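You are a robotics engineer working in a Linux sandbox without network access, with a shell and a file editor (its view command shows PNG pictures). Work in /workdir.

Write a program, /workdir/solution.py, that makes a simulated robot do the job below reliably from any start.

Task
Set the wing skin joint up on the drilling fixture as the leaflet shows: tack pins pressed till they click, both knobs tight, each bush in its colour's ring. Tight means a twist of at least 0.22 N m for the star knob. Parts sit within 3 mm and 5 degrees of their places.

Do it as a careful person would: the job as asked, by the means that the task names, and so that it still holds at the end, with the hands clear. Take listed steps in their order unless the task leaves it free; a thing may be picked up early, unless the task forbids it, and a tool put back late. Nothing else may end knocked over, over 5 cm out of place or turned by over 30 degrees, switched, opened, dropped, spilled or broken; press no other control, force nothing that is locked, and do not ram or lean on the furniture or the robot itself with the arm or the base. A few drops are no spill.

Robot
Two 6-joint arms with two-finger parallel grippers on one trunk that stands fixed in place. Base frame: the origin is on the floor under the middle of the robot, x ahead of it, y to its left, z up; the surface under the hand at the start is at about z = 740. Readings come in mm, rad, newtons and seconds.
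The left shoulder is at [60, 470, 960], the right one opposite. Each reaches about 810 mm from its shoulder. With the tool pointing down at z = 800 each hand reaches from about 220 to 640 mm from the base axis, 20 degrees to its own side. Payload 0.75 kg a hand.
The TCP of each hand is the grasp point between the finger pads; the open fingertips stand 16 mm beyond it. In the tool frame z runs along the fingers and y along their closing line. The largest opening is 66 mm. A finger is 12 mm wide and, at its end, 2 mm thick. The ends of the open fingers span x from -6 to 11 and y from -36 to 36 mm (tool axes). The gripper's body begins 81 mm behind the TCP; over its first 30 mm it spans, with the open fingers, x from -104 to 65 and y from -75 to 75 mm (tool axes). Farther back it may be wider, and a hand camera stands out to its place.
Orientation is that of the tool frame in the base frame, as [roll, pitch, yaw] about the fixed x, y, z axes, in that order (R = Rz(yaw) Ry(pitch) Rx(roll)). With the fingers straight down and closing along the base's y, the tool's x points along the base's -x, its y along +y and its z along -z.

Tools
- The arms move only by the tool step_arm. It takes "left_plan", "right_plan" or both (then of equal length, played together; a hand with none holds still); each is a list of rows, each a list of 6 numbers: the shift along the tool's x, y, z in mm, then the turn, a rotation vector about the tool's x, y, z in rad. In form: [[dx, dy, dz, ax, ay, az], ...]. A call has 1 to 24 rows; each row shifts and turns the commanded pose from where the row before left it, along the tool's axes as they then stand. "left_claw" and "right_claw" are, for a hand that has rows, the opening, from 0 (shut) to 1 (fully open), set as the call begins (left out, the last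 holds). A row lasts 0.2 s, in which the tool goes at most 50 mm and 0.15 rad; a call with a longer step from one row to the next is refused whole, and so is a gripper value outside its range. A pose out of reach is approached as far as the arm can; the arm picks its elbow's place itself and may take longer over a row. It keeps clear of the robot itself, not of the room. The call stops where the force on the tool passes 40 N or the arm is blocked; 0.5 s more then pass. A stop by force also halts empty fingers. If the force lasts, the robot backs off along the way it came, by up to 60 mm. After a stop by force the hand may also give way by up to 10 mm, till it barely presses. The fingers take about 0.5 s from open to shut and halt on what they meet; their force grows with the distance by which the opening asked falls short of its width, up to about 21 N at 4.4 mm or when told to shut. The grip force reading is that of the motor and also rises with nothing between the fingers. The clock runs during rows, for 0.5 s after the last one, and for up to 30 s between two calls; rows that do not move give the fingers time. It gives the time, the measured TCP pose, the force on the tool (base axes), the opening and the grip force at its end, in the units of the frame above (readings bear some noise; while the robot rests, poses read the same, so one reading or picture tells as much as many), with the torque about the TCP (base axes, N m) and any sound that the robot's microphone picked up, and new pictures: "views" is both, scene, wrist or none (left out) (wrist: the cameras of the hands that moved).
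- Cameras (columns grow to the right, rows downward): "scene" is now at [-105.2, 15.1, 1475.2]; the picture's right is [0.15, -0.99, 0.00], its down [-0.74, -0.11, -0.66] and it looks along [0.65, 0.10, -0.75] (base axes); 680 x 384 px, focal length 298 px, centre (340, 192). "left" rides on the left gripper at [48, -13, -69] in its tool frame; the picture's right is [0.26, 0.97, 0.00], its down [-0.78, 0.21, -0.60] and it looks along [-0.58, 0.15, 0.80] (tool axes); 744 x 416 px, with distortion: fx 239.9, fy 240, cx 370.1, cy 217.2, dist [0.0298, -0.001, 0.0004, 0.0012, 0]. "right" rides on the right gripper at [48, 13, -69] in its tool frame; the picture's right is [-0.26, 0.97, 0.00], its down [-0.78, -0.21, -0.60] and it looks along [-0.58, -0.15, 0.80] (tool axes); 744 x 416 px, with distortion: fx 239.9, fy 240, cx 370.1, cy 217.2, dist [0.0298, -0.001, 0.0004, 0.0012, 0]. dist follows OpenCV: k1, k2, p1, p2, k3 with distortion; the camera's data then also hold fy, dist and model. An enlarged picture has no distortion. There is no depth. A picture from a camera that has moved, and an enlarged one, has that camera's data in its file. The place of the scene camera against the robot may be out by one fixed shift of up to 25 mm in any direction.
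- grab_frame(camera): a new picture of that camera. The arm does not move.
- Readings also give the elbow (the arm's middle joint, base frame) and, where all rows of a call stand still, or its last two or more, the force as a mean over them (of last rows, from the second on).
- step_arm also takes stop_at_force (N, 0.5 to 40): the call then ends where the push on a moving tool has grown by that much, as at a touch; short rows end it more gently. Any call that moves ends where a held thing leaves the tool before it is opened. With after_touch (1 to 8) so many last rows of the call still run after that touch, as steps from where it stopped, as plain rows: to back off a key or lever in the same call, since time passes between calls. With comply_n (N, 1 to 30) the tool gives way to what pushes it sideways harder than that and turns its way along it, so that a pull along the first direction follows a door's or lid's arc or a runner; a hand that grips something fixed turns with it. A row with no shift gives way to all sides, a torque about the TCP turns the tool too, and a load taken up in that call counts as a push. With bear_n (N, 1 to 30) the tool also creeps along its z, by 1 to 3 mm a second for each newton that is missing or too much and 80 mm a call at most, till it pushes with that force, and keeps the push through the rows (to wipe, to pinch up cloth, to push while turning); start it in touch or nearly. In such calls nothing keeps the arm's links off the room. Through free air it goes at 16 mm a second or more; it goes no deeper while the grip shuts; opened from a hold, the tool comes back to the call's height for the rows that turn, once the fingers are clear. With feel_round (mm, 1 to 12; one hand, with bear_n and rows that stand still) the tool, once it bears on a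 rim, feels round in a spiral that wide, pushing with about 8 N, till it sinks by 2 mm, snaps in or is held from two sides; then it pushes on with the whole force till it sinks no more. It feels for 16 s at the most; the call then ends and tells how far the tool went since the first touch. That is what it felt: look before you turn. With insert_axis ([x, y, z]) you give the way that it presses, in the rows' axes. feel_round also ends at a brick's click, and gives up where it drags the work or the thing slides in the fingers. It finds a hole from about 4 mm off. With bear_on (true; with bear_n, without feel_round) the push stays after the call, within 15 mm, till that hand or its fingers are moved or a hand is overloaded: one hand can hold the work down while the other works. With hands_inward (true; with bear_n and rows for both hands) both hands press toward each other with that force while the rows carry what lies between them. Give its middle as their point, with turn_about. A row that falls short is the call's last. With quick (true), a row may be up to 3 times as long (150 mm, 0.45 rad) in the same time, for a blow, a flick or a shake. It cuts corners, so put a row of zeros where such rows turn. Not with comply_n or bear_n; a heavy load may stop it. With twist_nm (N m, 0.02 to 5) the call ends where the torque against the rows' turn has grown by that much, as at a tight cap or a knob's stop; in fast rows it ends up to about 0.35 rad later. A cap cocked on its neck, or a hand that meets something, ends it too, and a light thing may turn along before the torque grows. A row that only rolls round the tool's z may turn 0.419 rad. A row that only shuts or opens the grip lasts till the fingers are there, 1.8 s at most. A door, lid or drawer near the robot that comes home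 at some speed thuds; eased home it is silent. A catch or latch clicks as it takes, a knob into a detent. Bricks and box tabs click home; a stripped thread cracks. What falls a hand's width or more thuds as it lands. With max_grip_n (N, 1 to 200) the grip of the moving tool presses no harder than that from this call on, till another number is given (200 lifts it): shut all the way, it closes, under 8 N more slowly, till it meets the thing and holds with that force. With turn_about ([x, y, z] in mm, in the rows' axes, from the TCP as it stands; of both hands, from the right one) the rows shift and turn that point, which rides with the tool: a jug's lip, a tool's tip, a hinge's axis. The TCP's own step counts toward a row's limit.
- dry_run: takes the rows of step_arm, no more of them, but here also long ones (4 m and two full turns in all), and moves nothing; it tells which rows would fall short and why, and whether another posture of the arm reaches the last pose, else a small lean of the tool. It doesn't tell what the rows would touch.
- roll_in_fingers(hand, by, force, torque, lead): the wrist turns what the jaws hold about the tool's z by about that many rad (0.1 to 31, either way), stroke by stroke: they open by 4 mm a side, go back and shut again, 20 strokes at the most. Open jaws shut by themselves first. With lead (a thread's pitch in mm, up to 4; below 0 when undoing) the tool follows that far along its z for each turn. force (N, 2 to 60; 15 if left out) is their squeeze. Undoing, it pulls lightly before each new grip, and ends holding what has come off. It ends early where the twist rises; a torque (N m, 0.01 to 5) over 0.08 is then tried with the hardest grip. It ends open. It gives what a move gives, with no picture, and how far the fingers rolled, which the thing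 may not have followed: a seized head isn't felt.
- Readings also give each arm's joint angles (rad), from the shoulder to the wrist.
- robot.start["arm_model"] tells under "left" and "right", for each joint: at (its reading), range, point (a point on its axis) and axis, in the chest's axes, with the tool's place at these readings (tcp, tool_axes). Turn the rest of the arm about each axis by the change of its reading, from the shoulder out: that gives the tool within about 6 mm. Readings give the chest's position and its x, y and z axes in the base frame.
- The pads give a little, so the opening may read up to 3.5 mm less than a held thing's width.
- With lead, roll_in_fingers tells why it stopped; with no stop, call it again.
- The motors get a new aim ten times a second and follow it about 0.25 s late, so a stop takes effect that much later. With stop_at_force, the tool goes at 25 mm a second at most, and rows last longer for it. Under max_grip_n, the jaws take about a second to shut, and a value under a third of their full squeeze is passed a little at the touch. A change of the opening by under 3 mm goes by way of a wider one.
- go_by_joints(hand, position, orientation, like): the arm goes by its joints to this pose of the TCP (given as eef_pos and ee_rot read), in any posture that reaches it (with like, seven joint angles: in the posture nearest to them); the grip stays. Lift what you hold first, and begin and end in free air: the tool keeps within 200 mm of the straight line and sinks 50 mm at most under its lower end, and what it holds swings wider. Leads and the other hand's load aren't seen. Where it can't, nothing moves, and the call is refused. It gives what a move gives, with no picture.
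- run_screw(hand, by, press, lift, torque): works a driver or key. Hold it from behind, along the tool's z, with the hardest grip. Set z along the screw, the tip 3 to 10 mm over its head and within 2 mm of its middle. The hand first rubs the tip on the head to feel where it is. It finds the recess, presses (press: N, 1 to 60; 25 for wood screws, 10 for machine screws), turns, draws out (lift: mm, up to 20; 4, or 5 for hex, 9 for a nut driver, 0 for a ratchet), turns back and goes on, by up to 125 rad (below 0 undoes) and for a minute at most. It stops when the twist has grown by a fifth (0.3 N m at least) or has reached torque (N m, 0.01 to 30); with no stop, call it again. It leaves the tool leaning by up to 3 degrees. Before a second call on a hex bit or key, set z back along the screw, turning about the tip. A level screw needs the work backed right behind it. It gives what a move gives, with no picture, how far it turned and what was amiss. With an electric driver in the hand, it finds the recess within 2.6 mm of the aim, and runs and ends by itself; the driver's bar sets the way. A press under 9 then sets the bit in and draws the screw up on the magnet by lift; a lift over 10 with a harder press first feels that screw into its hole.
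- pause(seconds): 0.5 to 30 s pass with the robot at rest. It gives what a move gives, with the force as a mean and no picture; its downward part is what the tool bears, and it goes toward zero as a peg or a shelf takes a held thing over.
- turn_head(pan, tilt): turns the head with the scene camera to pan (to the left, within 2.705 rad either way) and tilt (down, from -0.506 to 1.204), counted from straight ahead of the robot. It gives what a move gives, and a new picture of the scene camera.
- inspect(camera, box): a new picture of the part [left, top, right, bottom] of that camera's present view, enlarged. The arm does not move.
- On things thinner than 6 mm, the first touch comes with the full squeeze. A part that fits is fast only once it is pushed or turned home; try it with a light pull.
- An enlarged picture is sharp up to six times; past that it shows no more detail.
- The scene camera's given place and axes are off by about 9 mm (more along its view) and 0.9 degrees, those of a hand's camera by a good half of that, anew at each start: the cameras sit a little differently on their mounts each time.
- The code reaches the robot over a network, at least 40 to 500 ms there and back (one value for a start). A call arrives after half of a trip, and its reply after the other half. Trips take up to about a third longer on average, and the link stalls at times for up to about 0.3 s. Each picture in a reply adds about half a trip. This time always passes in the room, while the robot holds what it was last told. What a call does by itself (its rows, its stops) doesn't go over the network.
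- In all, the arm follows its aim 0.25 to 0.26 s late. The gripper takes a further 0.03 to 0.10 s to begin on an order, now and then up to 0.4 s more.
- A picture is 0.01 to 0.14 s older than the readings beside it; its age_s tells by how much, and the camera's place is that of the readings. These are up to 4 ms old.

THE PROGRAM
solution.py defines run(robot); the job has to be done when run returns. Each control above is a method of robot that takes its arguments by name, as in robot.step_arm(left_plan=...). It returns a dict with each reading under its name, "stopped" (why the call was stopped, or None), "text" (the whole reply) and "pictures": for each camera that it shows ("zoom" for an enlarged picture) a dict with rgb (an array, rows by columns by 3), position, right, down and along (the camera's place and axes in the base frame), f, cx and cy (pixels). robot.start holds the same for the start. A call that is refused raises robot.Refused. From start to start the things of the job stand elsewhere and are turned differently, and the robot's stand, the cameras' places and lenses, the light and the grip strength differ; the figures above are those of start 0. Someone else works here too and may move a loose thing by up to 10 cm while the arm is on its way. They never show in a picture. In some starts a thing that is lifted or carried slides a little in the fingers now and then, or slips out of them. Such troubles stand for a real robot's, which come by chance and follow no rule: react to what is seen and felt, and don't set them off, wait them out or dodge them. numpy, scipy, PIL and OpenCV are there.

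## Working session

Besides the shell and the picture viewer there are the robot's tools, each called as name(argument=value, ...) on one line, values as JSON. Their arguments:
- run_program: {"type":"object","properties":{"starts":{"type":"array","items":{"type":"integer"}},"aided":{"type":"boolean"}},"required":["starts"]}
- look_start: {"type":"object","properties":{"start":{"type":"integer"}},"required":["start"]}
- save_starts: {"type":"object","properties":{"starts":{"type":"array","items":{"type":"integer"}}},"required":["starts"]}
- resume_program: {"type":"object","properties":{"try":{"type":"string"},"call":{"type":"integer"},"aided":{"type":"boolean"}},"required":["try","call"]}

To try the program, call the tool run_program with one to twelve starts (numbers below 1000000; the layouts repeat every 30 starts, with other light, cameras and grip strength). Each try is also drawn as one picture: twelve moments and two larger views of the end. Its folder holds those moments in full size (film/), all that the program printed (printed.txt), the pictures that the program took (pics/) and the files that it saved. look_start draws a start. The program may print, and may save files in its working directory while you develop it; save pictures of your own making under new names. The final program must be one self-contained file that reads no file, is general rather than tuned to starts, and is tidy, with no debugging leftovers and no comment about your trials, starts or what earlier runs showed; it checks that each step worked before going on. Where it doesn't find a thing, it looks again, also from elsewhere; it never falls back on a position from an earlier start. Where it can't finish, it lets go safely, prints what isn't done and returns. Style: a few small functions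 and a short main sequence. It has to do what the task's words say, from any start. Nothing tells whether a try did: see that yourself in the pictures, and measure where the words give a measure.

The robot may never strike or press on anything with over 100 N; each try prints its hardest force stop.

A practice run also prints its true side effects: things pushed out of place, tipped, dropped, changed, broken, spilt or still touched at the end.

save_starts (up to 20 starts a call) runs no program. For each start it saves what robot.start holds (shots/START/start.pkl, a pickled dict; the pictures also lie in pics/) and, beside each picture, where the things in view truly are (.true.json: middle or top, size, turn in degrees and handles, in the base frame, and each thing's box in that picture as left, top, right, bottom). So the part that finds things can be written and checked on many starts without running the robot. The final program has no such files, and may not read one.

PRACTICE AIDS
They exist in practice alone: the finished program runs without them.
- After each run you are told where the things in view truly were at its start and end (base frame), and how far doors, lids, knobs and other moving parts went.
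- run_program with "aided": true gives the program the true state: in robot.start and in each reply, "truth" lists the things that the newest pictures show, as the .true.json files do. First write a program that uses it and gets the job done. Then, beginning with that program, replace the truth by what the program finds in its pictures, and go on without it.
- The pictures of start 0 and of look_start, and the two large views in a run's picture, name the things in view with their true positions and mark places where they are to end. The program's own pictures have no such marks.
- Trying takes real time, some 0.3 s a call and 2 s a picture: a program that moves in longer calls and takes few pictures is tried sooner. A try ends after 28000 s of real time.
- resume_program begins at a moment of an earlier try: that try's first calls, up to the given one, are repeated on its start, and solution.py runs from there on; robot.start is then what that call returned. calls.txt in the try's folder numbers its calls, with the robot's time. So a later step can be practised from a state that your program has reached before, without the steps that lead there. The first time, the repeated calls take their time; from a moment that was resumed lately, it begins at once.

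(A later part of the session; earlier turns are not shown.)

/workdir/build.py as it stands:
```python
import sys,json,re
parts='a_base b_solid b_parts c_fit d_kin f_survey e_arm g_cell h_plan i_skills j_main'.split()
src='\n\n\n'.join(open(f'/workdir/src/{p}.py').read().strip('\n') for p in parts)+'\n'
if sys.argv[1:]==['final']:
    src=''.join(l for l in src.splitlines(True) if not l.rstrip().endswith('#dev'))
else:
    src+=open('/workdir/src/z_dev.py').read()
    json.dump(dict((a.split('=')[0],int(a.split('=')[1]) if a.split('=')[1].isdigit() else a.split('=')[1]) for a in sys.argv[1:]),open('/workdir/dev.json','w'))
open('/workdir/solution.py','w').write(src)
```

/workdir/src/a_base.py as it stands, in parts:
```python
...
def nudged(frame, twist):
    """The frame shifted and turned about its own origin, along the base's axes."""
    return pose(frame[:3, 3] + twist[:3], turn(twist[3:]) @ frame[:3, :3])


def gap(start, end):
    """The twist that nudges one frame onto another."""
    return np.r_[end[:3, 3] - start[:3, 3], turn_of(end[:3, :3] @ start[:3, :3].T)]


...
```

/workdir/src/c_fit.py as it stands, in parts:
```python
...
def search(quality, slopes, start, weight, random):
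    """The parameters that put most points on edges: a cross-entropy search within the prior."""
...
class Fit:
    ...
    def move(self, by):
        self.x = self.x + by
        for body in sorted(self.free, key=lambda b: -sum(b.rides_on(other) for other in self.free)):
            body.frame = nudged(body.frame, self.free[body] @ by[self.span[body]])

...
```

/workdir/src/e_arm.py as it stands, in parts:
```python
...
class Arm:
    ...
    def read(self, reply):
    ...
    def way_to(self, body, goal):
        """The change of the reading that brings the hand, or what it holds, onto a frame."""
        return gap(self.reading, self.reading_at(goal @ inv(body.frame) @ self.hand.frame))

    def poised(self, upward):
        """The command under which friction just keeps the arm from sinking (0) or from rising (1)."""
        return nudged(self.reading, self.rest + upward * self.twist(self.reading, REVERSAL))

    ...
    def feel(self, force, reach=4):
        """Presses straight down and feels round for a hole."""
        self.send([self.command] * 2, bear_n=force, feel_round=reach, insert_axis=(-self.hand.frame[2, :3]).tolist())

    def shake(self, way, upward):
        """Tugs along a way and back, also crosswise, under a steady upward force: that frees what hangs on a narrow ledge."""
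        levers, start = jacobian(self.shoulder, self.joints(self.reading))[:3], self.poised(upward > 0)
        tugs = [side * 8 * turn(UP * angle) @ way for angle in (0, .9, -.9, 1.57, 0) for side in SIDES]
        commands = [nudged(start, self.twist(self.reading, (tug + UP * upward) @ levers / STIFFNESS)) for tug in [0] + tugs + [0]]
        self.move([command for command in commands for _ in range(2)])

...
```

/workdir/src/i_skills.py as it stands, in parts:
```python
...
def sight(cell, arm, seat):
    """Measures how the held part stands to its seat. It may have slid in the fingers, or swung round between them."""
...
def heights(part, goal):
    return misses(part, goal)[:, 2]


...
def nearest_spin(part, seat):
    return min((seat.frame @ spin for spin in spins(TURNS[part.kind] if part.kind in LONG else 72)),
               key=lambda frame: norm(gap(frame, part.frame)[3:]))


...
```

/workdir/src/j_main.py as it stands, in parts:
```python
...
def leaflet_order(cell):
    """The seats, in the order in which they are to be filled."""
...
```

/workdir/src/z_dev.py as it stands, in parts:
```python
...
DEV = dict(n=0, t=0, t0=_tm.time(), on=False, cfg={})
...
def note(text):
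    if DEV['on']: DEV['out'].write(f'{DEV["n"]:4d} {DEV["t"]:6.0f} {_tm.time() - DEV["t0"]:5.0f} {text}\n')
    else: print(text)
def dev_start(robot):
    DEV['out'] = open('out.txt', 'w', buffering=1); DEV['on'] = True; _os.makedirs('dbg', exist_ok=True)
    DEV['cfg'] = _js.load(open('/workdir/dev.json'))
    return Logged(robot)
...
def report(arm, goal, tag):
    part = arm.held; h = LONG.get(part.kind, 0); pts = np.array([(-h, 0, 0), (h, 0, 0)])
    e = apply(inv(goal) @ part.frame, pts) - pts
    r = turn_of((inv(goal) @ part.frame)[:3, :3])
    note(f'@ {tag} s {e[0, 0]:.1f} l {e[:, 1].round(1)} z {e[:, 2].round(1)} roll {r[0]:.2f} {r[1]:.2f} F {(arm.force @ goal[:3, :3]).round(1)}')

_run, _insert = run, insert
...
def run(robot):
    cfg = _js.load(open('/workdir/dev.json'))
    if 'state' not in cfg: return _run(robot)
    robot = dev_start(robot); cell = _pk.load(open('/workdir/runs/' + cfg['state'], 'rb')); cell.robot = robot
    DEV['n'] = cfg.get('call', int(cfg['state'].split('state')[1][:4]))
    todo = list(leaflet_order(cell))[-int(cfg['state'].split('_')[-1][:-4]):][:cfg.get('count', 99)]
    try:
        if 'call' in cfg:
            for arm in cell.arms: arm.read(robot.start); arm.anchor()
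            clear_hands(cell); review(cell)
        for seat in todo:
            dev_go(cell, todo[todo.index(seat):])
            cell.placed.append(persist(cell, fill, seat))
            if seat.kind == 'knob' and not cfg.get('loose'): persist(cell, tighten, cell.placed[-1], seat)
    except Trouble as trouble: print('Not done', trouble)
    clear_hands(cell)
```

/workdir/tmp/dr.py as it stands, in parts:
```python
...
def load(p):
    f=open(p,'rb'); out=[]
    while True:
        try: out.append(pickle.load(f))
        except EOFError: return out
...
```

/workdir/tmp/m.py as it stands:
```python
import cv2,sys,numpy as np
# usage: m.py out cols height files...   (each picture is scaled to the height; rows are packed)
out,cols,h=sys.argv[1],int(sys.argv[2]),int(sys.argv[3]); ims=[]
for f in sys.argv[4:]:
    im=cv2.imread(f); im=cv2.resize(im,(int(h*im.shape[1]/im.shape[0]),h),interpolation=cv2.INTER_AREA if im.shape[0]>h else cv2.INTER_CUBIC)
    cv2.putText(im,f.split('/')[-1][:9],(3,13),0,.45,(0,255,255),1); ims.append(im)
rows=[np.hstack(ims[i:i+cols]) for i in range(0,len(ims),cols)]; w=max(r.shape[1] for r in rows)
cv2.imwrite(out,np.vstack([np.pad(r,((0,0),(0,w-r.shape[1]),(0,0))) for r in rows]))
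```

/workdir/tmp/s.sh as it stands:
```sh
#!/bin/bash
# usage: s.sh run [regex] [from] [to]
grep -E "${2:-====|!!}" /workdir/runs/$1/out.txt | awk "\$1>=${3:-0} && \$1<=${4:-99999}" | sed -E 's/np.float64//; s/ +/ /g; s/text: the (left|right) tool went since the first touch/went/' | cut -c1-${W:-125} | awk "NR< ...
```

run_program(starts=[0,1,2,10])

```text
start 0: the program ran to its end; ended at 2373 s after 936 calls; force stops 0; side effects: none; picture: runs/034_start0/film.png
truly, at the start (base frame, mm): backing board middle [307.0, 333.0, 748.0], turned -81.0 degrees; skin panel middle [512.0, 294.0, 752.0], turned 0.0 degrees; skin panel middle [584.0, 542.0, 752.0], turned 3.0 degrees; primed splice stringer middle [338.0, 18.0, 752.0], turned -88.0 degrees; drill jig bar middle [464.0, -216.0, 746.0], turned -174.0 degrees; blue slip bush middle [403.0, -48.0, 761.0], turned -28.0 degrees; blue slip bush middle [518.0, -480.0, 761.0], turned 5.0 degrees; yellow slip bush middle [703.0, -184.0, 761.0], turned -92.0 degrees; yellow slip bush middle [336.0, -385.0, 761.0], turned -83.0 degrees; white slip bush middle [608.0, -83.0, 761.0], turned 160.0 degrees; white slip bush middle [752.0, -257.0, 761.0], turned -62.0 degrees; brass spacer middle [443.0, -489.0, 752.0], turned 56.0 degrees; brass spacer middle [741.0, -426.0, 752.0], turned 158.0 degrees; copper tack pin middle [419.0, -310.0, 784.0], turned -88.0 degrees; copper tack pin middle [420.0, -360.0, 784.0], turned -88.0 degrees; copper tack pin middle [465.0, -309.0, 784.0], turned -88.0 degrees
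truly, at the end (base frame, mm): backing board middle [500.0, 40.0, 760.0], turned 90.0 degrees; skin panel middle [462.0, 40.0, 780.0], turned 90.0 degrees; skin panel middle [538.0, 40.0, 780.0], turned -90.0 degrees; primed splice stringer middle [501.0, 40.0, 784.0], turned -90.0 degrees; drill jig bar middle [500.0, 39.0, 806.0], turned -90.0 degrees; blue slip bush middle [485.0, 89.0, 805.0], turned -15.0 degrees; blue slip bush middle [517.0, -10.0, 805.0], turned -11.0 degrees; yellow slip bush middle [517.0, 90.0, 805.0], turned -108.0 degrees; yellow slip bush middle [485.0, -10.0, 805.0], turned -114.0 degrees; white slip bush middle [485.0, 40.0, 805.0], turned 162.0 degrees; white slip bush middle [517.0, 40.0, 805.0], turned -63.0 degrees; brass spacer middle [501.0, -115.0, 788.0], turned 131.0 degrees; brass spacer middle [500.0, 194.0, 788.0], turned -83.0 degrees; copper tack pin middle [479.0, -60.0, 788.0], turned -48.0 degrees; copper tack pin middle [521.0, 140.0, 789.0], turned -56.0 degrees; copper tack pin middle [521.0, -60.0, 789.0], turned -52.0 degrees

start 1: the program ran to its end; ended at 2168 s after 881 calls; force stops 0; side effects: none; picture: runs/034_start1/film.png
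truly, at the start (base frame, mm): backing board middle [328.0, 390.0, 748.0], turned -86.0 degrees; skin panel middle [564.0, 279.0, 752.0], turned 4.0 degrees; skin panel middle [508.0, 394.0, 752.0], turned -2.0 degrees; primed splice stringer middle [337.0, 45.0, 752.0], turned -79.0 degrees; drill jig bar middle [453.0, -220.0, 746.0], turned -1.0 degrees; blue slip bush middle [635.0, -478.0, 761.0], turned 38.0 degrees; blue slip bush middle [448.0, -430.0, 761.0], turned 12.0 degrees; yellow slip bush middle [659.0, -132.0, 761.0], turned 162.0 degrees; yellow slip bush middle [693.0, -401.0, 761.0], turned 135.0 degrees; white slip bush middle [340.0, -324.0, 761.0], turned -33.0 degrees; white slip bush middle [565.0, -151.0, 761.0], turned -128.0 degrees; brass spacer middle [298.0, -372.0, 752.0], turned 50.0 degrees; brass spacer middle [296.0, -459.0, 752.0], turned -121.0 degrees; copper tack pin middle [423.0, -320.0, 784.0], turned -90.0 degrees; copper tack pin middle [423.0, -370.0, 784.0], turned -90.0 degrees; copper tack pin middle [469.0, -320.0, 784.0], turned -90.0 degrees
truly, at the end (base frame, mm): backing board middle [500.0, 39.0, 760.0], turned -90.0 degrees; skin panel middle [538.0, 40.0, 780.0], turned -90.0 degrees; skin panel middle [462.0, 40.0, 780.0], turned 90.0 degrees; primed splice stringer middle [500.0, 40.0, 784.0], turned -90.0 degrees; drill jig bar middle [500.0, 39.0, 806.0], turned 90.0 degrees; blue slip bush middle [485.0, 90.0, 805.0], turned 24.0 degrees; blue slip bush middle [517.0, -10.0, 805.0], turned 120.0 degrees; yellow slip bush middle [516.0, 90.0, 805.0], turned 132.0 degrees; yellow slip bush middle [485.0, -10.0, 805.0], turned 164.0 degrees; white slip bush middle [517.0, 40.0, 805.0], turned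 72.0 degrees; white slip bush middle [485.0, 40.0, 805.0], turned -142.0 degrees; brass spacer middle [500.0, -115.0, 788.0], turned 67.0 degrees; brass spacer middle [500.0, 195.0, 788.0], turned -30.0 degrees; copper tack pin middle [479.0, -60.0, 789.0], turned -44.0 degrees; copper tack pin middle [521.0, 140.0, 788.0], turned -47.0 degrees; copper tack pin middle [479.0, 140.0, 788.0], turned -46.0 degrees

start 2: the program ran to its end; ended at 2350 s after 851 calls; force stops 0; side effects: none; picture: runs/034_start2/film.png
truly, at the start (base frame, mm): backing board middle [270.0, 431.0, 748.0], turned 88.0 degrees; skin panel middle [436.0, 269.0, 752.0], turned -5.0 degrees; skin panel middle [452.0, 398.0, 752.0], turned 0.0 degrees; primed splice stringer middle [291.0, -38.0, 752.0], turned -75.0 degrees; drill jig bar middle [414.0, -270.0, 746.0], turned 0.0 degrees; blue slip bush middle [582.0, -101.0, 761.0], turned 170.0 degrees; blue slip bush middle [514.0, -202.0, 761.0], turned -116.0 degrees; yellow slip bush middle [469.0, -326.0, 761.0], turned -2.0 degrees; yellow slip bush middle [603.0, -146.0, 761.0], turned -139.0 degrees; white slip bush middle [626.0, -472.0, 761.0], turned 47.0 degrees; white slip bush middle [704.0, -329.0, 761.0], turned -83.0 degrees; brass spacer middle [360.0, -614.0, 752.0], turned 103.0 degrees; brass spacer middle [306.0, -387.0, 752.0], turned 107.0 degrees; copper tack pin middle [373.0, -370.0, 784.0], turned -90.0 degrees; copper tack pin middle [373.0, -420.0, 784.0], turned -90.0 degrees; copper tack pin middle [419.0, -370.0, 784.0], turned -90.0 degrees
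truly, at the end (base frame, mm): backing board middle [450.0, -11.0, 760.0], turned 90.0 degrees; skin panel middle [488.0, -10.0, 780.0], turned -90.0 degrees; skin panel middle [412.0, -10.0, 780.0], turned 90.0 degrees; primed splice stringer middle [451.0, -9.0, 784.0], turned -90.0 degrees; drill jig bar middle [450.0, -9.0, 806.0], turned 90.0 degrees; blue slip bush middle [467.0, -60.0, 805.0], turned 155.0 degrees; blue slip bush middle [435.0, 41.0, 805.0], turned -130.0 degrees; yellow slip bush middle [435.0, -59.0, 805.0], turned 43.0 degrees; yellow slip bush middle [467.0, 41.0, 805.0], turned -124.0 degrees; white slip bush middle [435.0, -9.0, 805.0], turned 101.0 degrees; white slip bush middle [467.0, -9.0, 805.0], turned -54.0 degrees; brass spacer middle [450.0, -165.0, 788.0], turned 162.0 degrees; brass spacer middle [450.0, 145.0, 788.0], turned 176.0 degrees; copper tack pin middle [471.0, -110.0, 788.0], turned -93.0 degrees; copper tack pin middle [429.0, -110.0, 788.0], turned -60.0 degrees; copper tack pin middle [471.0, 90.0, 788.0], turned 48.0 degrees

start 10: the program ran to its end; ended at 616 s after 264 calls; force stops 0; side effects: none; picture: runs/034_start10/film.png
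truly, at the start (base frame, mm): backing board middle [323.0, 248.0, 748.0], turned -87.0 degrees; skin panel middle [499.0, 225.0, 752.0], turned 9.0 degrees; skin panel middle [482.0, 443.0, 752.0], turned -76.0 degrees; primed splice stringer middle [324.0, -41.0, 752.0], turned -90.0 degrees; drill jig bar middle [466.0, -266.0, 746.0], turned 0.0 degrees; blue slip bush middle [592.0, 8.0, 761.0], turned 75.0 degrees; blue slip bush middle [398.0, -505.0, 761.0], turned 127.0 degrees; yellow slip bush middle [478.0, -199.0, 761.0], turned -11.0 degrees; yellow slip bush middle [494.0, -501.0, 761.0], turned -77.0 degrees; white slip bush middle [393.0, -95.0, 761.0], turned -18.0 degrees; white slip bush middle [707.0, -279.0, 761.0], turned 51.0 degrees; brass spacer middle [302.0, -370.0, 752.0], turned -55.0 degrees; brass spacer middle [667.0, -151.0, 752.0], turned 91.0 degrees; copper tack pin middle [479.0, -359.0, 784.0], turned -86.0 degrees; copper tack pin middle [482.0, -409.0, 784.0], turned -86.0 degrees; copper tack pin middle [525.0, -356.0, 784.0], turned -86.0 degrees
truly, at the end (base frame, mm): backing board middle [500.0, -10.0, 760.0], turned 90.0 degrees; skin panel middle [462.0, -10.0, 780.0], turned 90.0 degrees; skin panel middle [538.0, -10.0, 780.0], turned -90.0 degrees; primed splice stringer middle [498.0, -9.0, 805.0], turned -90.0 degrees; drill jig bar middle [466.0, -266.0, 746.0], turned 0.0 degrees; blue slip bush middle [413.0, 286.0, 761.0], turned -179.0 degrees; blue slip bush middle [398.0, -505.0, 761.0], turned 127.0 degrees; yellow slip bush middle [478.0, -199.0, 761.0], turned -11.0 degrees; yellow slip bush middle [494.0, -501.0, 761.0], turned -77.0 degrees; white slip bush middle [393.0, -95.0, 761.0], turned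 -18.0 degrees; white slip bush middle [707.0, -279.0, 761.0], turned 51.0 degrees; brass spacer middle [302.0, -370.0, 752.0], turned -55.0 degrees; brass spacer middle [667.0, -151.0, 752.0], turned 91.0 degrees; copper tack pin middle [479.0, -359.0, 784.0], turned -86.0 degrees; copper tack pin middle [482.0, -409.0, 784.0], turned -86.0 degrees; copper tack pin middle [525.0, -356.0, 784.0], turned -86.0 degrees
Not done: stringer, pin, pin, pin, pin, spacer, spacer, jig, knob, knob, yellow, yellow, blue, blue, white, white (the stringer is out of reach).
```

```bash
cd /workdir; for s in 0 1 2; do echo "-- $s"; N=12 W=150 bash tmp/s.sh 034_start$s '!!'; done; N=60 W=140 bash tmp/s.sh 034_start10 '====|!!|@|find|stopped|direct' 150 300
```

```text
-- 0
 536 1255 1428 !! the knob is not where it was
-- 1
 134 334 391 !! the stringer is not where it was
-- 2
 109 300 343 !! the left arm stopped: stopped in row 21 (left hand): the held thing left the tool; the commanded pose is now the measured one
 129 352 393 !! the left arm stopped: stopped in row 10 (left hand): the held thing left the tool; the commanded pose is now the measured one
 356 924 1077 !! the spacer is not where it was
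 575 1564 1837 !! the left arm stopped: stopped in row 6 (left hand): the held thing left the tool; the commanded pose is now the measured one
 152 378 446 @ pushed 9 s 0.1 l [ 0.4 -0.2] z [-0. -1.] roll -0.00 0.00 F [-7.6 -8.8 4.5]
 157 384 455 ==== stringer [305. -50. 740.] -> [481. -19. 772.] cost 4.3 ('right', (30.0), 20)
 177 445 511 stopped: stopped in row 2 (right hand): it sank and bears again, or is held from two sides; the commanded pose is now t
 180 446 515 @ felt s -0.4 l [-1.3 -0.5] z [50. 50.7] roll -0.31 -0.00 F [ 5. -4.1 4.3]
 188 458 534 @ pushed 0 s 0.7 l [0.3 0.1] z [39.3 13. ] roll -0.02 0.09 F [-7.3 7.3 13.1]
 193 468 549 @ pushed 9 s 0.8 l [ 0.4 -0.6] z [37.8 10.8] roll -0.01 0.09 F [-3.3 2.2 16.1]
 198 478 560 @ pushed 10 s 0.8 l [ 0.3 -0.7] z [36.5 9.5] roll -0.01 0.09 F [ 0.1 -2.3 15.1]
 203 487 573 @ pushed 11 s 0.8 l [ 0.3 -0.8] z [34.8 8. ] roll -0.02 0.09 F [-1.9 1.7 13.8]
 208 497 586 @ pushed 12 s 0.7 l [ 0.2 -0.7] z [32.8 6.7] roll -0.01 0.08 F [-3. 2.5 14.5]
 209 500 589 !! the stringer does not go in
 222 524 618 find stringer 0.72 (array([498.6, -16.6, 777.3]), array([-0.05, 0.04, 1. ]))
 222 524 618 ==== stringer [499. -17. 772.] -> [481. -19. 772.] cost 7.6 ('left', (30.0), 20)
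 228 548 641 !! the fingers met something above the stringer
 236 564 658 direct inf stop-over inf least 3.5
 236 564 658 ==== yellow [ 457. -202. 740.] -> [ 346. -199. 740.] cost 0.2 ('right', (1.0), 36)
 239 576 666 !! the yellow is not where it was
 249 592 685 find yellow 0.30 (array([ 447.5, -199. , 782. ]), array([-0.02, 0.03, 1. ]))
 249 592 686 direct inf stop-over inf least 3.5
 249 592 686 ==== stringer [498. -23. 774.] -> [481. -19. 772.] cost inf None
 249 592 686 !! the stringer is out of reach
 254 592 701 find yellow 0.30 (array([ 447.5, -199.1, 782. ]), array([-0.02, 0.03, 1. ]))
 254 592 702 direct inf stop-over inf least 3.5
 254 592 702 ==== stringer [498. -23. 774.] -> [481. -19. 772.] cost inf None
 254 592 702 !! the stringer is out of reach
 259 592 714 find yellow 0.30 (array([ 447.5, -199.1, 782. ]), array([-0.02, 0.03, 1. ]))
 259 592 715 direct inf stop-over inf least 3.5
 259 592 715 ==== stringer [498. -23. 775.] -> [481. -19. 772.] cost inf None
 259 592 715 !! the stringer is out of reach
 264 592 726 find yellow 0.29 (array([ 447.5, -199.1, 782. ]), array([-0.02, 0.03, 1. ]))
```

```bash
cd /workdir && N=70 W=170 bash tmp/s.sh 034_start10 '.' 177 235 | grep -v "again\|check\|maybe"; cat tmp/stat.py; cat tmp/base.py
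```

```text
 177 445 511 went: [-1.1, -1.5, -6.8]
 178 446 512 anchor [0.1 0. 0. ] F [0.4, -0.2, 0.7] -> [4.1, 5.0, 4.3]
 180 446 515 look stringer 0.91/487 fixture 0.91/221 skin 1.00/57 skin 0.98/531 |x| 2.2
 180 446 515 in hand [-0.2 0.292 -0.121 -0.021 0.009 -0.005] hand [-0.274 -0.065 0.09 0.001 0.004 0. ]
 180 446 515 @ felt s -0.4 l [-1.3 -0.5] z [50. 50.7] roll -0.31 -0.00 F [ 5. -4.1 4.3]
 188 458 534 look stringer 0.94/576 fixture 0.89/253 skin 0.98/172 skin 0.95/462 |x| 3.3
 188 458 534 in hand [ 0.527 -0.178 -0.284 0.016 0.088 -0.011] hand [-0.205 -0.174 0.08 -0.005 -0.004 -0.001]
 188 458 534 @ pushed 0 s 0.7 l [0.3 0.1] z [39.3 13. ] roll -0.02 0.09 F [-7.3 7.3 13.1]
 193 468 549 look stringer 0.94/580 fixture 0.94/367 skin 0.99/174 skin 0.96/465 |x| 1.9
 193 468 549 in hand [-0.231 0.061 -0.421 -0.002 0.01 0.006] hand [-0.138 -0.144 0.498 -0. -0.001 0.001]
 193 468 549 @ pushed 9 s 0.8 l [ 0.4 -0.6] z [37.8 10.8] roll -0.01 0.09 F [-3.3 2.2 16.1]
 198 478 560 look stringer 0.93/579 fixture 0.94/370 skin 0.99/178 skin 0.97/463 |x| 0.9
 198 478 560 in hand [-0.2 -0.004 -0.46 -0. 0.01 -0.001] hand [-0.058 -0.147 -0.129 0. -0. -0. ]
 198 478 560 @ pushed 10 s 0.8 l [ 0.3 -0.7] z [36.5 9.5] roll -0.01 0.09 F [ 0.1 -2.3 15.1]
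 203 487 573 look stringer 0.93/575 fixture 0.92/364 skin 0.99/187 skin 0.97/463 |x| 1.1
 203 487 573 in hand [-0.217 -0.158 -0.262 0.009 0.007 -0.005] hand [ 0.111 -0.082 0.045 0. -0. 0.001]
 203 487 573 @ pushed 11 s 0.8 l [ 0.3 -0.8] z [34.8 8. ] roll -0.02 0.09 F [-1.9 1.7 13.8]
 208 497 586 look stringer 0.92/568 fixture 0.93/370 skin 0.99/200 skin 0.98/463 |x| 0.5
 208 497 586 in hand [ 0.071 0.016 -0.102 0.001 0.003 0.002] hand [ 0.028 -0.112 0.008 0. -0. -0. ]
 208 497 586 @ pushed 12 s 0.7 l [ 0.2 -0.7] z [32.8 6.7] roll -0.01 0.08 F [-3. 2.5 14.5]
 209 500 589 !! the stringer does not go in
 222 524 618 find stringer 0.72 (array([498.6, -16.6, 777.3]), array([-0.05, 0.04, 1. ]))
 222 524 618 ==== stringer [499. -17. 772.] -> [481. -19. 772.] cost 7.6 ('left', (30.0), 20)
 225 538 630 look stringer 0.20/47 |x| 2.5
 225 538 631 settle palm off 3.81 miss [-3.7 -0.8 -4.1] [ 5. -105. -66.]
 226 543 635 settle palm off 5.72 miss [-4.4 -3.7 0.8] [ 4. -14. -44.]
 227 547 639 settle palm off 0.54 miss [-0.5 -0.3 -0.5] [ 4. -15. -32.]
 228 548 641 !! the fingers met something above the stringer
import re,sys,glob,collections,numpy as np
S=collections.defaultdict(list)
for f in sorted(sum((glob.glob(f'/workdir/runs/{r}_*/out.txt') for r in sys.argv[1:]),[])):
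    L=open(f).read().split('\n'); kind=None
    for i,l in enumerate(L):
        m=re.search(r'==== (\w+) ',l)
        if m: kind=m[1]; first=True; pushes=0
        m=re.search(r'look (\w+) (\d\.\d\d)/',l)
        if m and kind and first and kind!='tighten': S['pick',kind].append(float(m[2])); first=False
        if '@ pushed' in l or '@ felt' in l: pushes+=1
        m=re.search(r'released (\w+) (\S+) off \[(.*)\]',l)
        if m: S['rel',m[1]].append(float(m[2])); S['pushes',m[1]].append(pushes); v=np.array(m[3].split(),float); S['off',m[1]].append(round(np.hypot(*v[:2]),1)); S['dz',m[1]].append(round(abs(v[2]),1))
for k in sorted(S):
    v=sorted(S[k]); print(k,len(v),*(v[:5] if k[0] in('pick','rel') else v[::-1][:6]),'med',v[len(v)//2])
import sys,time,pickle,glob; sys.path.insert(0,'/workdir')
exec(open('/workdir/solution.py').read())
def snap(run,n): return pickle.load(open(f'/workdir/runs/{run}/dbg/{n:04d}.pkl','rb'))
def crop(view,pt,marks,half=40,s=6,cols=None):
    c=np.rint(view.project(np.array(pt,float))).astype(int); im=np.pad(view.rgb,((200,200),(200,200),(0,0)))
    im=im[c[1]-half+200:c[1]+half+200,c[0]-half+200:c[0]+half+200]
    im=cv2.resize(im,None,fx=s,fy=s,interpolation=cv2.INTER_CUBIC)
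    for p in view.project(np.array(marks,float)):
        cv2.circle(im,tuple(np.rint((p-c+half+.5)*s-.5).astype(int)),1,(255,0,255),-1)
    return im
def save(ims,f='/workdir/tmp/a.png',cols=4):
    h=max(i.shape[0] for i in ims); w=max(i.shape[1] for i in ims); ims=[np.pad(i,((0,h-i.shape[0]),(0,w-i.shape[1]),(0,0))) for i in ims]
    cols=min(cols,len(ims))
    while len(ims)%cols: ims.append(ims[0]*0)
    cv2.imwrite(f,np.vstack([np.hstack(ims[i:i+cols]) for i in range(0,len(ims),cols)])[...,::-1])
```

```bash
cd /workdir && for r in runs/02[89]_* runs/031_* runs/034_*; do echo "-- $r"; awk '/====/{on=($5=="stringer"||$5=="jig")} on && /@ (pushed|felt)/' $r/out.txt | sed -E 's/ +/ /g' | awk '{$2="";$3="";print}' | sed -E 's/ s [-0-9.]+ l \[[^]]*\]//; s/F \[.*//' | tr '\n' '|' | cut -c1-900; echo; done
```

```text
-- runs/028_start10
172   @ felt z [45.2 45.8] roll -0.31 -0.00 |181   @ pushed 0 z [-0.4 -0.5] roll 0.01 0.00 |458   @ felt z [21.6 23. ] roll -0.33 -0.00 |466   @ pushed 0 z [-0.8 -0. ] roll -0.01 -0.00 |

-- runs/028_start6
266   @ felt z [44.8 43.6] roll -0.30 0.00 |275   @ pushed 0 z [-0.3 -0.3] roll 0.00 0.00 |491   @ felt z [21.7 22.9] roll -0.34 -0.00 |499   @ pushed 0 z [-0.9 -0.2] roll -0.01 -0.00 |

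-- runs/028_start7
151   @ felt z [40.7 41.9] roll -0.30 -0.00 |160   @ pushed 0 z [-0.3 -0.2] roll 0.00 -0.00 |482   @ felt z [22.5 22.6] roll -0.33 -0.00 |490   @ pushed 0 z [ 0.1 -0.7] roll -0.01 0.00 |

-- runs/028_start9
233   @ felt z [41.1 41.5] roll -0.32 -0.00 |242   @ pushed 0 z [-0.4 -0.5] roll 0.01 0.00 |453   @ felt z [22.3 23. ] roll -0.35 -0.00 |461   @ pushed 0 z [-0.6 -0.2] roll -0.01 -0.00 |

-- runs/029_start11
156   @ felt z [46.2 46.8] roll -0.30 -0.00 |165   @ pushed 0 z [-0. -0.3] roll 0.00 0.00 |497   @ felt z [22.3 21.4] roll 0.31 0.00 |505   @ pushed 0 z [ 0.7 -0.2] roll 0.03 0.00 |

-- runs/029_start12
203   @ felt z [52.4 51.3] roll -0.33 0.00 |213   @ pushed 0 z [-0.4 -0.1] roll 0.01 -0.00 |

-- runs/029_start13
157   @ felt z [48.7 50.6] roll -0.32 -0.01 |167   @ pushed 0 z [-0.9 -0.2] roll 0.01 -0.00 |

-- runs/029_start16

-- runs/031_start10
181   @ felt z [46.9 47.4] roll -0.32 -0.00 |190   @ pushed 0 z [-0.6 -0.8] roll 0.01 0.00 |

-- runs/031_start12
152   @ felt z [42.1 41. ] roll -0.29 0.00 |161   @ pushed 0 z [-0.2 -0.5] roll 0.01 0.00 |520   @ felt z [22.2 22.6] roll 0.32 -0.00 |528   @ pushed 0 z [-0.9 0.1] roll 0.01 -0.00 |

-- runs/031_start13
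152   @ felt z [48.7 49.3] roll -0.31 -0.00 |162   @ pushed 0 z [-1. -0.4] roll 0.01 -0.00 |506   @ felt z [22.2 21.9] roll -0.32 0.00 |514   @ pushed 0 z [-0. -0.7] roll -0.02 0.00 |

-- runs/031_start16
259   @ felt z [46.2 48.4] roll -0.30 -0.01 |268   @ pushed 0 z [-0. -0.1] roll 0.01 0.00 |593   @ felt z [22.9 22.2] roll 0.33 0.00 |601   @ pushed 0 z [ 0. -0.4] roll -0.00 0.00 |

-- runs/034_start0
177   @ felt z [45.3 48.6] roll -0.30 -0.01 |186   @ pushed 0 z [-0.5 -0.3] roll 0.01 -0.00 |518   @ felt z [22.4 22.3] roll -0.33 0.00 |526   @ pushed 0 z [-0.1 -1. ] roll -0.01 0.00 |

-- runs/034_start1
165   @ felt z [40.9 44.4] roll -0.30 -0.01 |174   @ pushed 0 z [-0.3 -0.2] roll 0.00 -0.00 |493   @ felt z [22.6 22.2] roll -0.31 0.00 |501   @ pushed 0 z [-0.1 -0.8] roll 0.00 0.00 |

-- runs/034_start10
180   @ felt z [50. 50.7] roll -0.31 -0.00 |188   @ pushed 0 z [39.3 13. ] roll -0.02 0.09 |193   @ pushed 9 z [37.8 10.8] roll -0.01 0.09 |198   @ pushed 10 z [36.5 9.5] roll -0.01 0.09 |203   @ pushed 11 z [34.8 8. ] roll -0.02 0.09 |208   @ pushed 12 z [32.8 6.7] roll -0.01 0.08 |

-- runs/034_start2
191   @ felt z [46. 46.7] roll -0.30 -0.00 |200   @ pushed 0 z [-0.5 -0.2] roll 0.00 -0.00 |438   @ felt z [21.8 22.7] roll -0.33 -0.00 |446   @ pushed 0 z [-0.6 -0.1] roll -0.01 -0.00 |
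```

```bash
cd /workdir && python - <<'E'
import re
s=open('src/z_dev.py').read()
s=s.replace("""    if 'state' not in cfg: return _run(robot)
""","""    if 'snap' in cfg:
        robot = dev_start(robot); cell = _pk.load(open('/workdir/runs/' + cfg['snap'], 'rb'))[0]; cell.robot = robot
        DEV['n'] = int(cfg['snap'][-8:-4])
        for arm in cell.arms: note(f'replay off {np.subtract(robot.start[arm.name + "_eef_pos"], arm.reading[:3, 3]).round(1)}'); arm.read(robot.start)
        return exec(open('/workdir/' + cfg['script']).read(), {**globals(), 'cell': cell, 'robot': robot})
    if 'state' not in cfg: return _run(robot)
""")
open('src/z_dev.py','w').write(s)
E
cat > tmp/x1.py <<'E'
arm=cell.arms[1]; seat=list(leaflet_order(cell))[3]; part=arm.held
sight(cell,arm,seat); goal=nearest_spin(part,seat); report(arm,goal,'start')
# wrist moment that lowers the high end, then shakes
for k in range(3):
    miss=gap(part.frame,goal); tw=(miss[3:]@goal[:3,1])*goal[:3,1]
    way=arm.way_to(part, nudged(part.frame, np.r_[0,0,0,tw*1.5]))
    arm.move([nudged(arm.poised(.5), way*(i+1)/6) for i in range(6)])
    sight(cell,arm,seat); report(arm,goal,'moment')
    arm.shake(goal[:3,1],-2); sight(cell,arm,seat); report(arm,goal,'shaken')
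    if np.ptp(heights(part,goal))<8: break
arm.feel(15,2); sight(cell,arm,seat); report(arm,goal,'feel15')
E
python build.py snap=034_start10/dbg/0188.pkl script=tmp/x1.py; python tmp/m.py tmp/a.png 1 417 runs/034_start10/dbg/0180.jpg runs/034_start10/dbg/0188.jpg
```

```text
(no output)
```

resume_program(try="034_start10", call=188)

```text
start 10: the program ran to its end; ended at 498 s after 13 calls; force stops 0; side effects: dj splice is still touched; picture: runs/035_start10/film.png
truly, at the start (base frame, mm): backing board middle [323.0, 248.0, 748.0], turned -87.0 degrees; skin panel middle [499.0, 225.0, 752.0], turned 9.0 degrees; skin panel middle [482.0, 443.0, 752.0], turned -76.0 degrees; primed splice stringer middle [324.0, -41.0, 752.0], turned -90.0 degrees; drill jig bar middle [466.0, -266.0, 746.0], turned 0.0 degrees; blue slip bush middle [592.0, 8.0, 761.0], turned 75.0 degrees; blue slip bush middle [398.0, -505.0, 761.0], turned 127.0 degrees; yellow slip bush middle [478.0, -199.0, 761.0], turned -11.0 degrees; yellow slip bush middle [494.0, -501.0, 761.0], turned -77.0 degrees; white slip bush middle [393.0, -95.0, 761.0], turned -18.0 degrees; white slip bush middle [707.0, -279.0, 761.0], turned 51.0 degrees; brass spacer middle [302.0, -370.0, 752.0], turned -55.0 degrees; brass spacer middle [667.0, -151.0, 752.0], turned 91.0 degrees; copper tack pin middle [479.0, -359.0, 784.0], turned -86.0 degrees; copper tack pin middle [482.0, -409.0, 784.0], turned -86.0 degrees; copper tack pin middle [525.0, -356.0, 784.0], turned -86.0 degrees
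truly, at the end (base frame, mm): backing board middle [500.0, -10.0, 760.0], turned 90.0 degrees; skin panel middle [462.0, -11.0, 780.0], turned 90.0 degrees; skin panel middle [539.0, -10.0, 780.0], turned -90.0 degrees; primed splice stringer middle [499.0, -11.0, 784.0], turned -90.0 degrees; drill jig bar middle [466.0, -266.0, 746.0], turned 0.0 degrees; blue slip bush middle [413.0, 286.0, 761.0], turned -179.0 degrees; blue slip bush middle [398.0, -505.0, 761.0], turned 127.0 degrees; yellow slip bush middle [478.0, -199.0, 761.0], turned -11.0 degrees; yellow slip bush middle [494.0, -501.0, 761.0], turned -77.0 degrees; white slip bush middle [393.0, -95.0, 761.0], turned -18.0 degrees; brass spacer middle [302.0, -370.0, 752.0], turned -55.0 degrees; brass spacer middle [667.0, -151.0, 752.0], turned 91.0 degrees; copper tack pin middle [479.0, -359.0, 784.0], turned -86.0 degrees; copper tack pin middle [482.0, -409.0, 784.0], turned -86.0 degrees; copper tack pin middle [525.0, -356.0, 784.0], turned -86.0 degrees; star knob middle [335.0, 490.0, 753.0], turned 11.0 degrees
```

View /workdir/tmp/a.png

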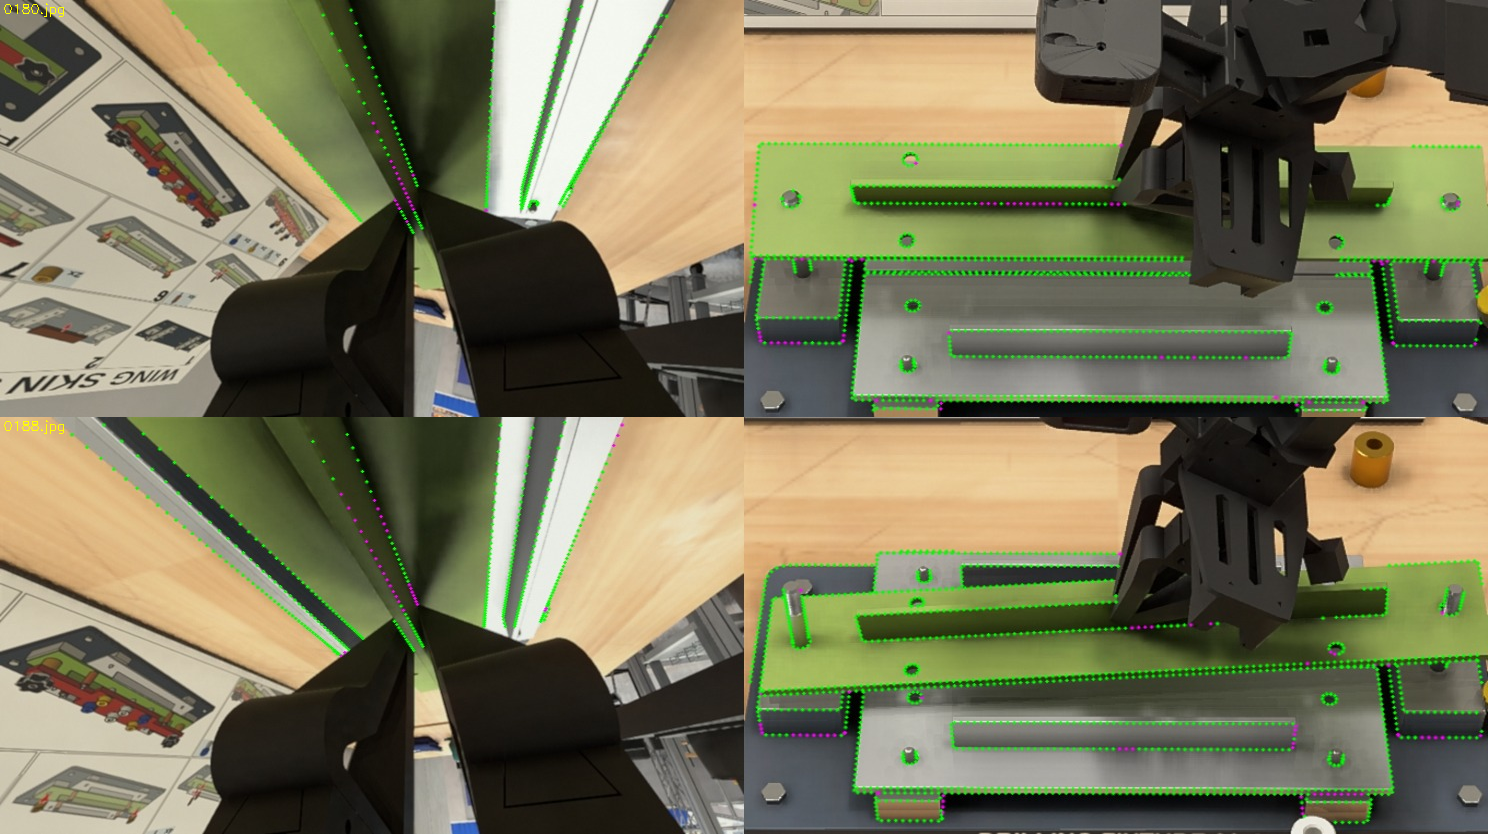

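```bash
cd /workdir && N=70 W=170 bash tmp/s.sh 035_start10 '@|replay|went|in hand'
```

```text
 188 0 297 replay off [-0.2 0.2 -0.3]
 188 0 297 replay off [ -0.6 -3. -15.3]
 190 0 302 in hand [-1.511 -0.274 -0.812 0.017 -0.008 -0.004] hand [ 0.563 1.096 -0.182 -0.002 0.001 -0.001]
 190 0 302 @ start s -0.3 l [-0.1 -0.1] z [11.9 11.6] roll -0.02 0.00 F [ 3.6 -2.9 1.2]
 193 470 309 in hand [-0.082 0.006 -0.055 0.002 -0.002 0. ] hand [ 0.115 -0.144 0.033 -0.001 0.001 0. ]
 193 470 309 @ moment s -0.3 l [-0.2 0.1] z [11.9 11.5] roll -0.02 0.00 F [-8.9 11.4 -2.2]
 197 478 321 in hand [-0.065 -0.112 0.349 0.008 0. -0.003] hand [ 0.196 0.132 -0.117 -0.002 0. -0.001]
 197 478 321 @ shaken s -0.4 l [-0.1 -0.2] z [3.1 1.5] roll -0.03 0.01 F [ 1.4 1.2 -0.3]
 198 497 357 went: [-0.1, -0.3, -0.4]
 201 498 361 in hand [-0.355 0.335 -0.05 -0.024 0.009 0.01 ] hand [-0.249 -0.102 0.034 0. 0.001 0. ]
 201 498 361 @ feel15 s -0.4 l [-0. 0.3] z [-0.2 -0.3] roll -0.00 0.00 F [ 1.7 -2. 4. ]
```

```bash
cd /workdir && for r in runs/0[123]*; do [ -f $r/out.txt ] && awk -v r=$r '/====/{k=$5} (k=="stringer"||k=="jig"||k=="spacer") && /@ pushed/{print r,k,$0}' $r/out.txt; done | sed -E 's/ +/ /g; s/runs.//; s/ s [-0-9.]+ l / /; s/\[ /[/g' | awk '{$4="";$5="";print}' | python -c "
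import sys,re
for l in sys.stdin:
    z=[float(v) for v in re.search(r'z \[(.*?)\]',l)[1].split()]
    if max(z)>3 or 'pushed 0' not in l: print(l.strip()[:120])
" | tail -50
```

```text
026_start5 spacer 277   @ pushed 10 [-117.4 -117.4] z [28. 28.] roll 0.01 0.05 F [2.8 3.8 1.3]
026_start5 spacer 283   @ pushed 11 [-113.9 -113.9] z [1. 1.] roll 0.02 0.07 F [-1. -1. -0.1]
026_start5 jig 341   @ pushed 0 [244. 301.1] z [87.1 85.3] roll -0.02 0.00 F [-12.3 -0.7 7.5]
026_start5 jig 345   @ pushed 9 [243.2 302.3] z [87.3 85.4] roll -0.03 0.00 F [1.5 0. 6. ]
026_start5 jig 349   @ pushed 10 [243. 302.6] z [87.5 85.6] roll -0.04 0.00 F [9.3 -1.6 0.3]
026_start5 jig 353   @ pushed 11 [243.3 303.2] z [87.5 85.7] roll -0.04 0.00 F [5.4 -1.9 0.2]
026_start5 jig 357   @ pushed 12 [243.5 303.4] z [87.8 85.5] roll -0.04 0.00 F [4.2 -1.7 0.3]
026_start5 jig 372   @ pushed 0 [204.4 254.7] z [87.3 86. ] roll -0.01 0.00 F [-8.2 3.8 2.9]
026_start5 jig 376   @ pushed 9 [203.8 253.6] z [87.3 85.5] roll -0.01 0.00 F [-5.2 3.2 2.3]
026_start5 jig 380   @ pushed 10 [203.5 253.3] z [87.2 85.5] roll -0.01 0.00 F [-3.7 2.4 3.9]
026_start5 jig 384   @ pushed 11 [203.4 253.2] z [87.1 85.4] roll -0.01 0.00 F [-4.3 2.7 4.2]
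026_start5 jig 388   @ pushed 12 [203.3 253.1] z [87.1 85.4] roll -0.01 0.00 F [-4.4 2.8 4.1]
026_start5 jig 403   @ pushed 0 [170.8 214.2] z [87.2 84.9] roll -0.03 0.01 F [-11.3 9.8 13.9]
026_start5 jig 407   @ pushed 9 [166.4 209.4] z [87.2 85. ] roll -0.03 0.00 F [10. -1.2 4.8]
026_start5 jig 411   @ pushed 10 [170.9 203.2] z [87.2 84.7] roll -0.03 0.01 F [-7.1 -2.6 7.5]
026_start5 jig 415   @ pushed 11 [165.7 210.1] z [87.1 85. ] roll -0.03 0.00 F [-6.9 5.3 8.1]
026_start5 jig 419   @ pushed 12 [161.4 213.2] z [87.4 84.4] roll -0.03 0.01 F [-2.9 2.2 6.3]
026_start5 jig 434   @ pushed 0 [136.8 185.5] z [86.1 86.1] roll 0.02 0.00 F [-12.3 8.8 12.7]
026_start5 jig 438   @ pushed 9 [146. 177.8] z [86.8 85.8] roll 0.01 0.00 F [-12.5 -2.5 12.7]
026_start5 jig 442   @ pushed 10 [143.1 185.6] z [86.6 86.1] roll 0.01 0.00 F [5.9 -0.2 5.6]
026_start5 jig 446   @ pushed 11 [143.1 185.6] z [86.7 86.2] roll 0.01 0.00 F [5.5 -0.3 5.6]
026_start5 jig 450   @ pushed 12 [142.9 185.6] z [86.7 86.1] roll 0.01 0.00 F [6. 0.5 4.9]
026_start5 jig 465   @ pushed 0 [132.8 170.7] z [85.1 86.6] roll 0.05 -0.00 F [-8. 6.8 9.6]
026_start5 jig 469   @ pushed 9 [132.4 167.5] z [85.3 86.2] roll 0.03 -0.00 F [8.8 -1.6 5. ]
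026_start5 jig 473   @ pushed 10 [132.4 167.3] z [85.3 86.3] roll 0.03 -0.00 F [6.5 0.9 4.9]
026_start5 jig 477   @ pushed 11 [132.4 167.1] z [85.5 86.2] roll 0.03 -0.00 F [5.4 -0.2 4.3]
026_start5 jig 481   @ pushed 12 [132.4 167.1] z [85.5 86.2] roll 0.03 -0.00 F [5. 0.8 4.3]
027_start0 jig 203   @ pushed 0 [1.1 0.1] z [12.1 0.2] roll -0.01 0.04 F [-8. 9. 12.2]
027_start0 jig 207   @ pushed 9 [0.8 1.3] z [0. 0.1] roll -0.00 -0.00 F [8.4 -9.9 7.7]
027_start1 jig 211   @ pushed 0 [-0.1 0.8] z [0.5 11.8] roll -0.01 -0.04 F [3.3 1.9 14.3]
027_start1 jig 215   @ pushed 9 [0.7 0.5] z [0.3 -0.1] roll -0.01 0.00 F [-8.6 -11.8 8.6]
027_start3 spacer 176   @ pushed 0 [-0.4 -0.4] z [35.2 35.2] roll -0.00 -0.01 F [1.8 -2.8 13.7]
027_start3 spacer 181   @ pushed 9 [3.5 3.5] z [-2.6 -2.6] roll 0.02 -0.01 F [-0.1 2.7 12.4]
028_start10 spacer 372   @ pushed 0 [0.2 0.2] z [35. 35.] roll -0.04 0.02 F [-0.7 0.1 15.3]
028_start10 spacer 377   @ pushed 9 [-2.1 -2.1] z [-1.4 -1.4] roll -0.04 0.03 F [-1.3 0.5 15.3]
029_start12 spacer 444   @ pushed 0 [2.1 2.1] z [55.4 55.4] roll -0.01 0.00 F [-0.3 3.1 2. ]
029_start12 spacer 446   @ pushed 9 [2.8 2.8] z [-2.7 -2.7] roll 0.02 -0.00 F [-0.7 10.5 4.8]
031_start13 spacer 379   @ pushed 0 [1.1 1.1] z [50.7 50.7] roll -0.00 0.01 F [-0. 1. 2.8]
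031_start13 spacer 381   @ pushed 9 [2.4 2.4] z [-2.9 -2.9] roll 0.04 -0.01 F [3.7 6.4 4.5]
031_start13 spacer 432   @ pushed 0 [-1.1 -1.1] z [33.4 33.4] roll 0.01 -0.00 F [0.9 3.5 15.8]
031_start13 spacer 440   @ pushed 9 [-0.7 -0.7] z [-2.2 -2.2] roll -0.00 -0.01 F [1.1 4.6 16.2]
031_start16 spacer 540   @ pushed 0 [-1.6 -1.6] z [51.8 51.8] roll -0.00 -0.01 F [0.2 -1.5 3.2]
031_start16 spacer 546   @ pushed 9 [-2. -2.] z [-2.8 -2.8] roll -0.03 0.02 F [4.3 1.5 15. ]
034_start1 spacer 438   @ pushed 0 [-1. -1.] z [34.6 34.6] roll -0.01 0.01 F [3.8 2.9 17.1]
034_start1 spacer 443   @ pushed 9 [-1. -1.] z [-1.6 -1.6] roll -0.01 0.01 F [1. 1.2 16.9]
034_start10 stringer 188   @ pushed 0 [0.3 0.1] z [39.3 13. ] roll -0.02 0.09 F [-7.3 7.3 13.1]
034_start10 stringer 193   @ pushed 9 [0.4 -0.6] z [37.8 10.8] roll -0.01 0.09 F [-3.3 2.2 16.1]
034_start10 stringer 198   @ pushed 10 [0.3 -0.7] z [36.5 9.5] roll -0.01 0.09 F [0.1 -2.3 15.1]
034_start10 stringer 203   @ pushed 11 [0.3 -0.8] z [34.8 8. ] roll -0.02 0.09 F [-1.9 1.7 13.8]
034_start10 stringer 208   @ pushed 12 [0.2 -0.7] z [32.8 6.7] roll -0.01 0.08 F [-3. 2.5 14.5]
```

```bash
cd /workdir && N=70 W=170 bash tmp/s.sh 034_start10 'yellow|rival' 0 250 | head -40;  python tmp/m.py tmp/a.png 1 417 runs/034_start10/dbg/0239.jpg; python - <<'E'
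import json,glob
for f in glob.glob('/workdir/shots/10/pics/*scene*.true.json'):
    for t in json.load(open(f)):
        if 'yellow' in str(t) or 'fixture' in str(t): print(t)
E
```

```text
 18 28 50 find yellow 0.57 (array([ 474.6, -510.6, 770.7]), array([0., 0., 1.]))
 18 28 50 find yellow 0.61 (array([ 457.2, -202.2, 770.7]), array([0., 0., 1.]))
 222 524 616 check yellow 0.54 [-0.6 0.4 0. ]
 222 524 616 check yellow 0.62 [-0.4 0.2 0. ]
 225 538 631 rival 0.00 None against 0.48
 236 564 656 check yellow 0.54 [-0.1 0.1 0. ]
 236 564 656 check yellow 0.61 [-0. 0.1 0. ]
 236 564 658 ==== yellow [ 457. -202. 740.] -> [ 346. -199. 740.] cost 0.2 ('right', (1.0), 36)
 239 576 665 look yellow 0.30/46 |x| 1.3
 239 576 666 rival 0.20 (array([ 453., -207., 782.]), array([-0. , -0.04, 1. ])) against 0.30
 239 576 666 !! the yellow is not where it was
 247 592 679 check yellow 0.54 [-0. 0. 0.]
 249 592 685 find yellow 0.30 (array([ 447.5, -199. , 782. ]), array([-0.02, 0.03, 1. ]))
```

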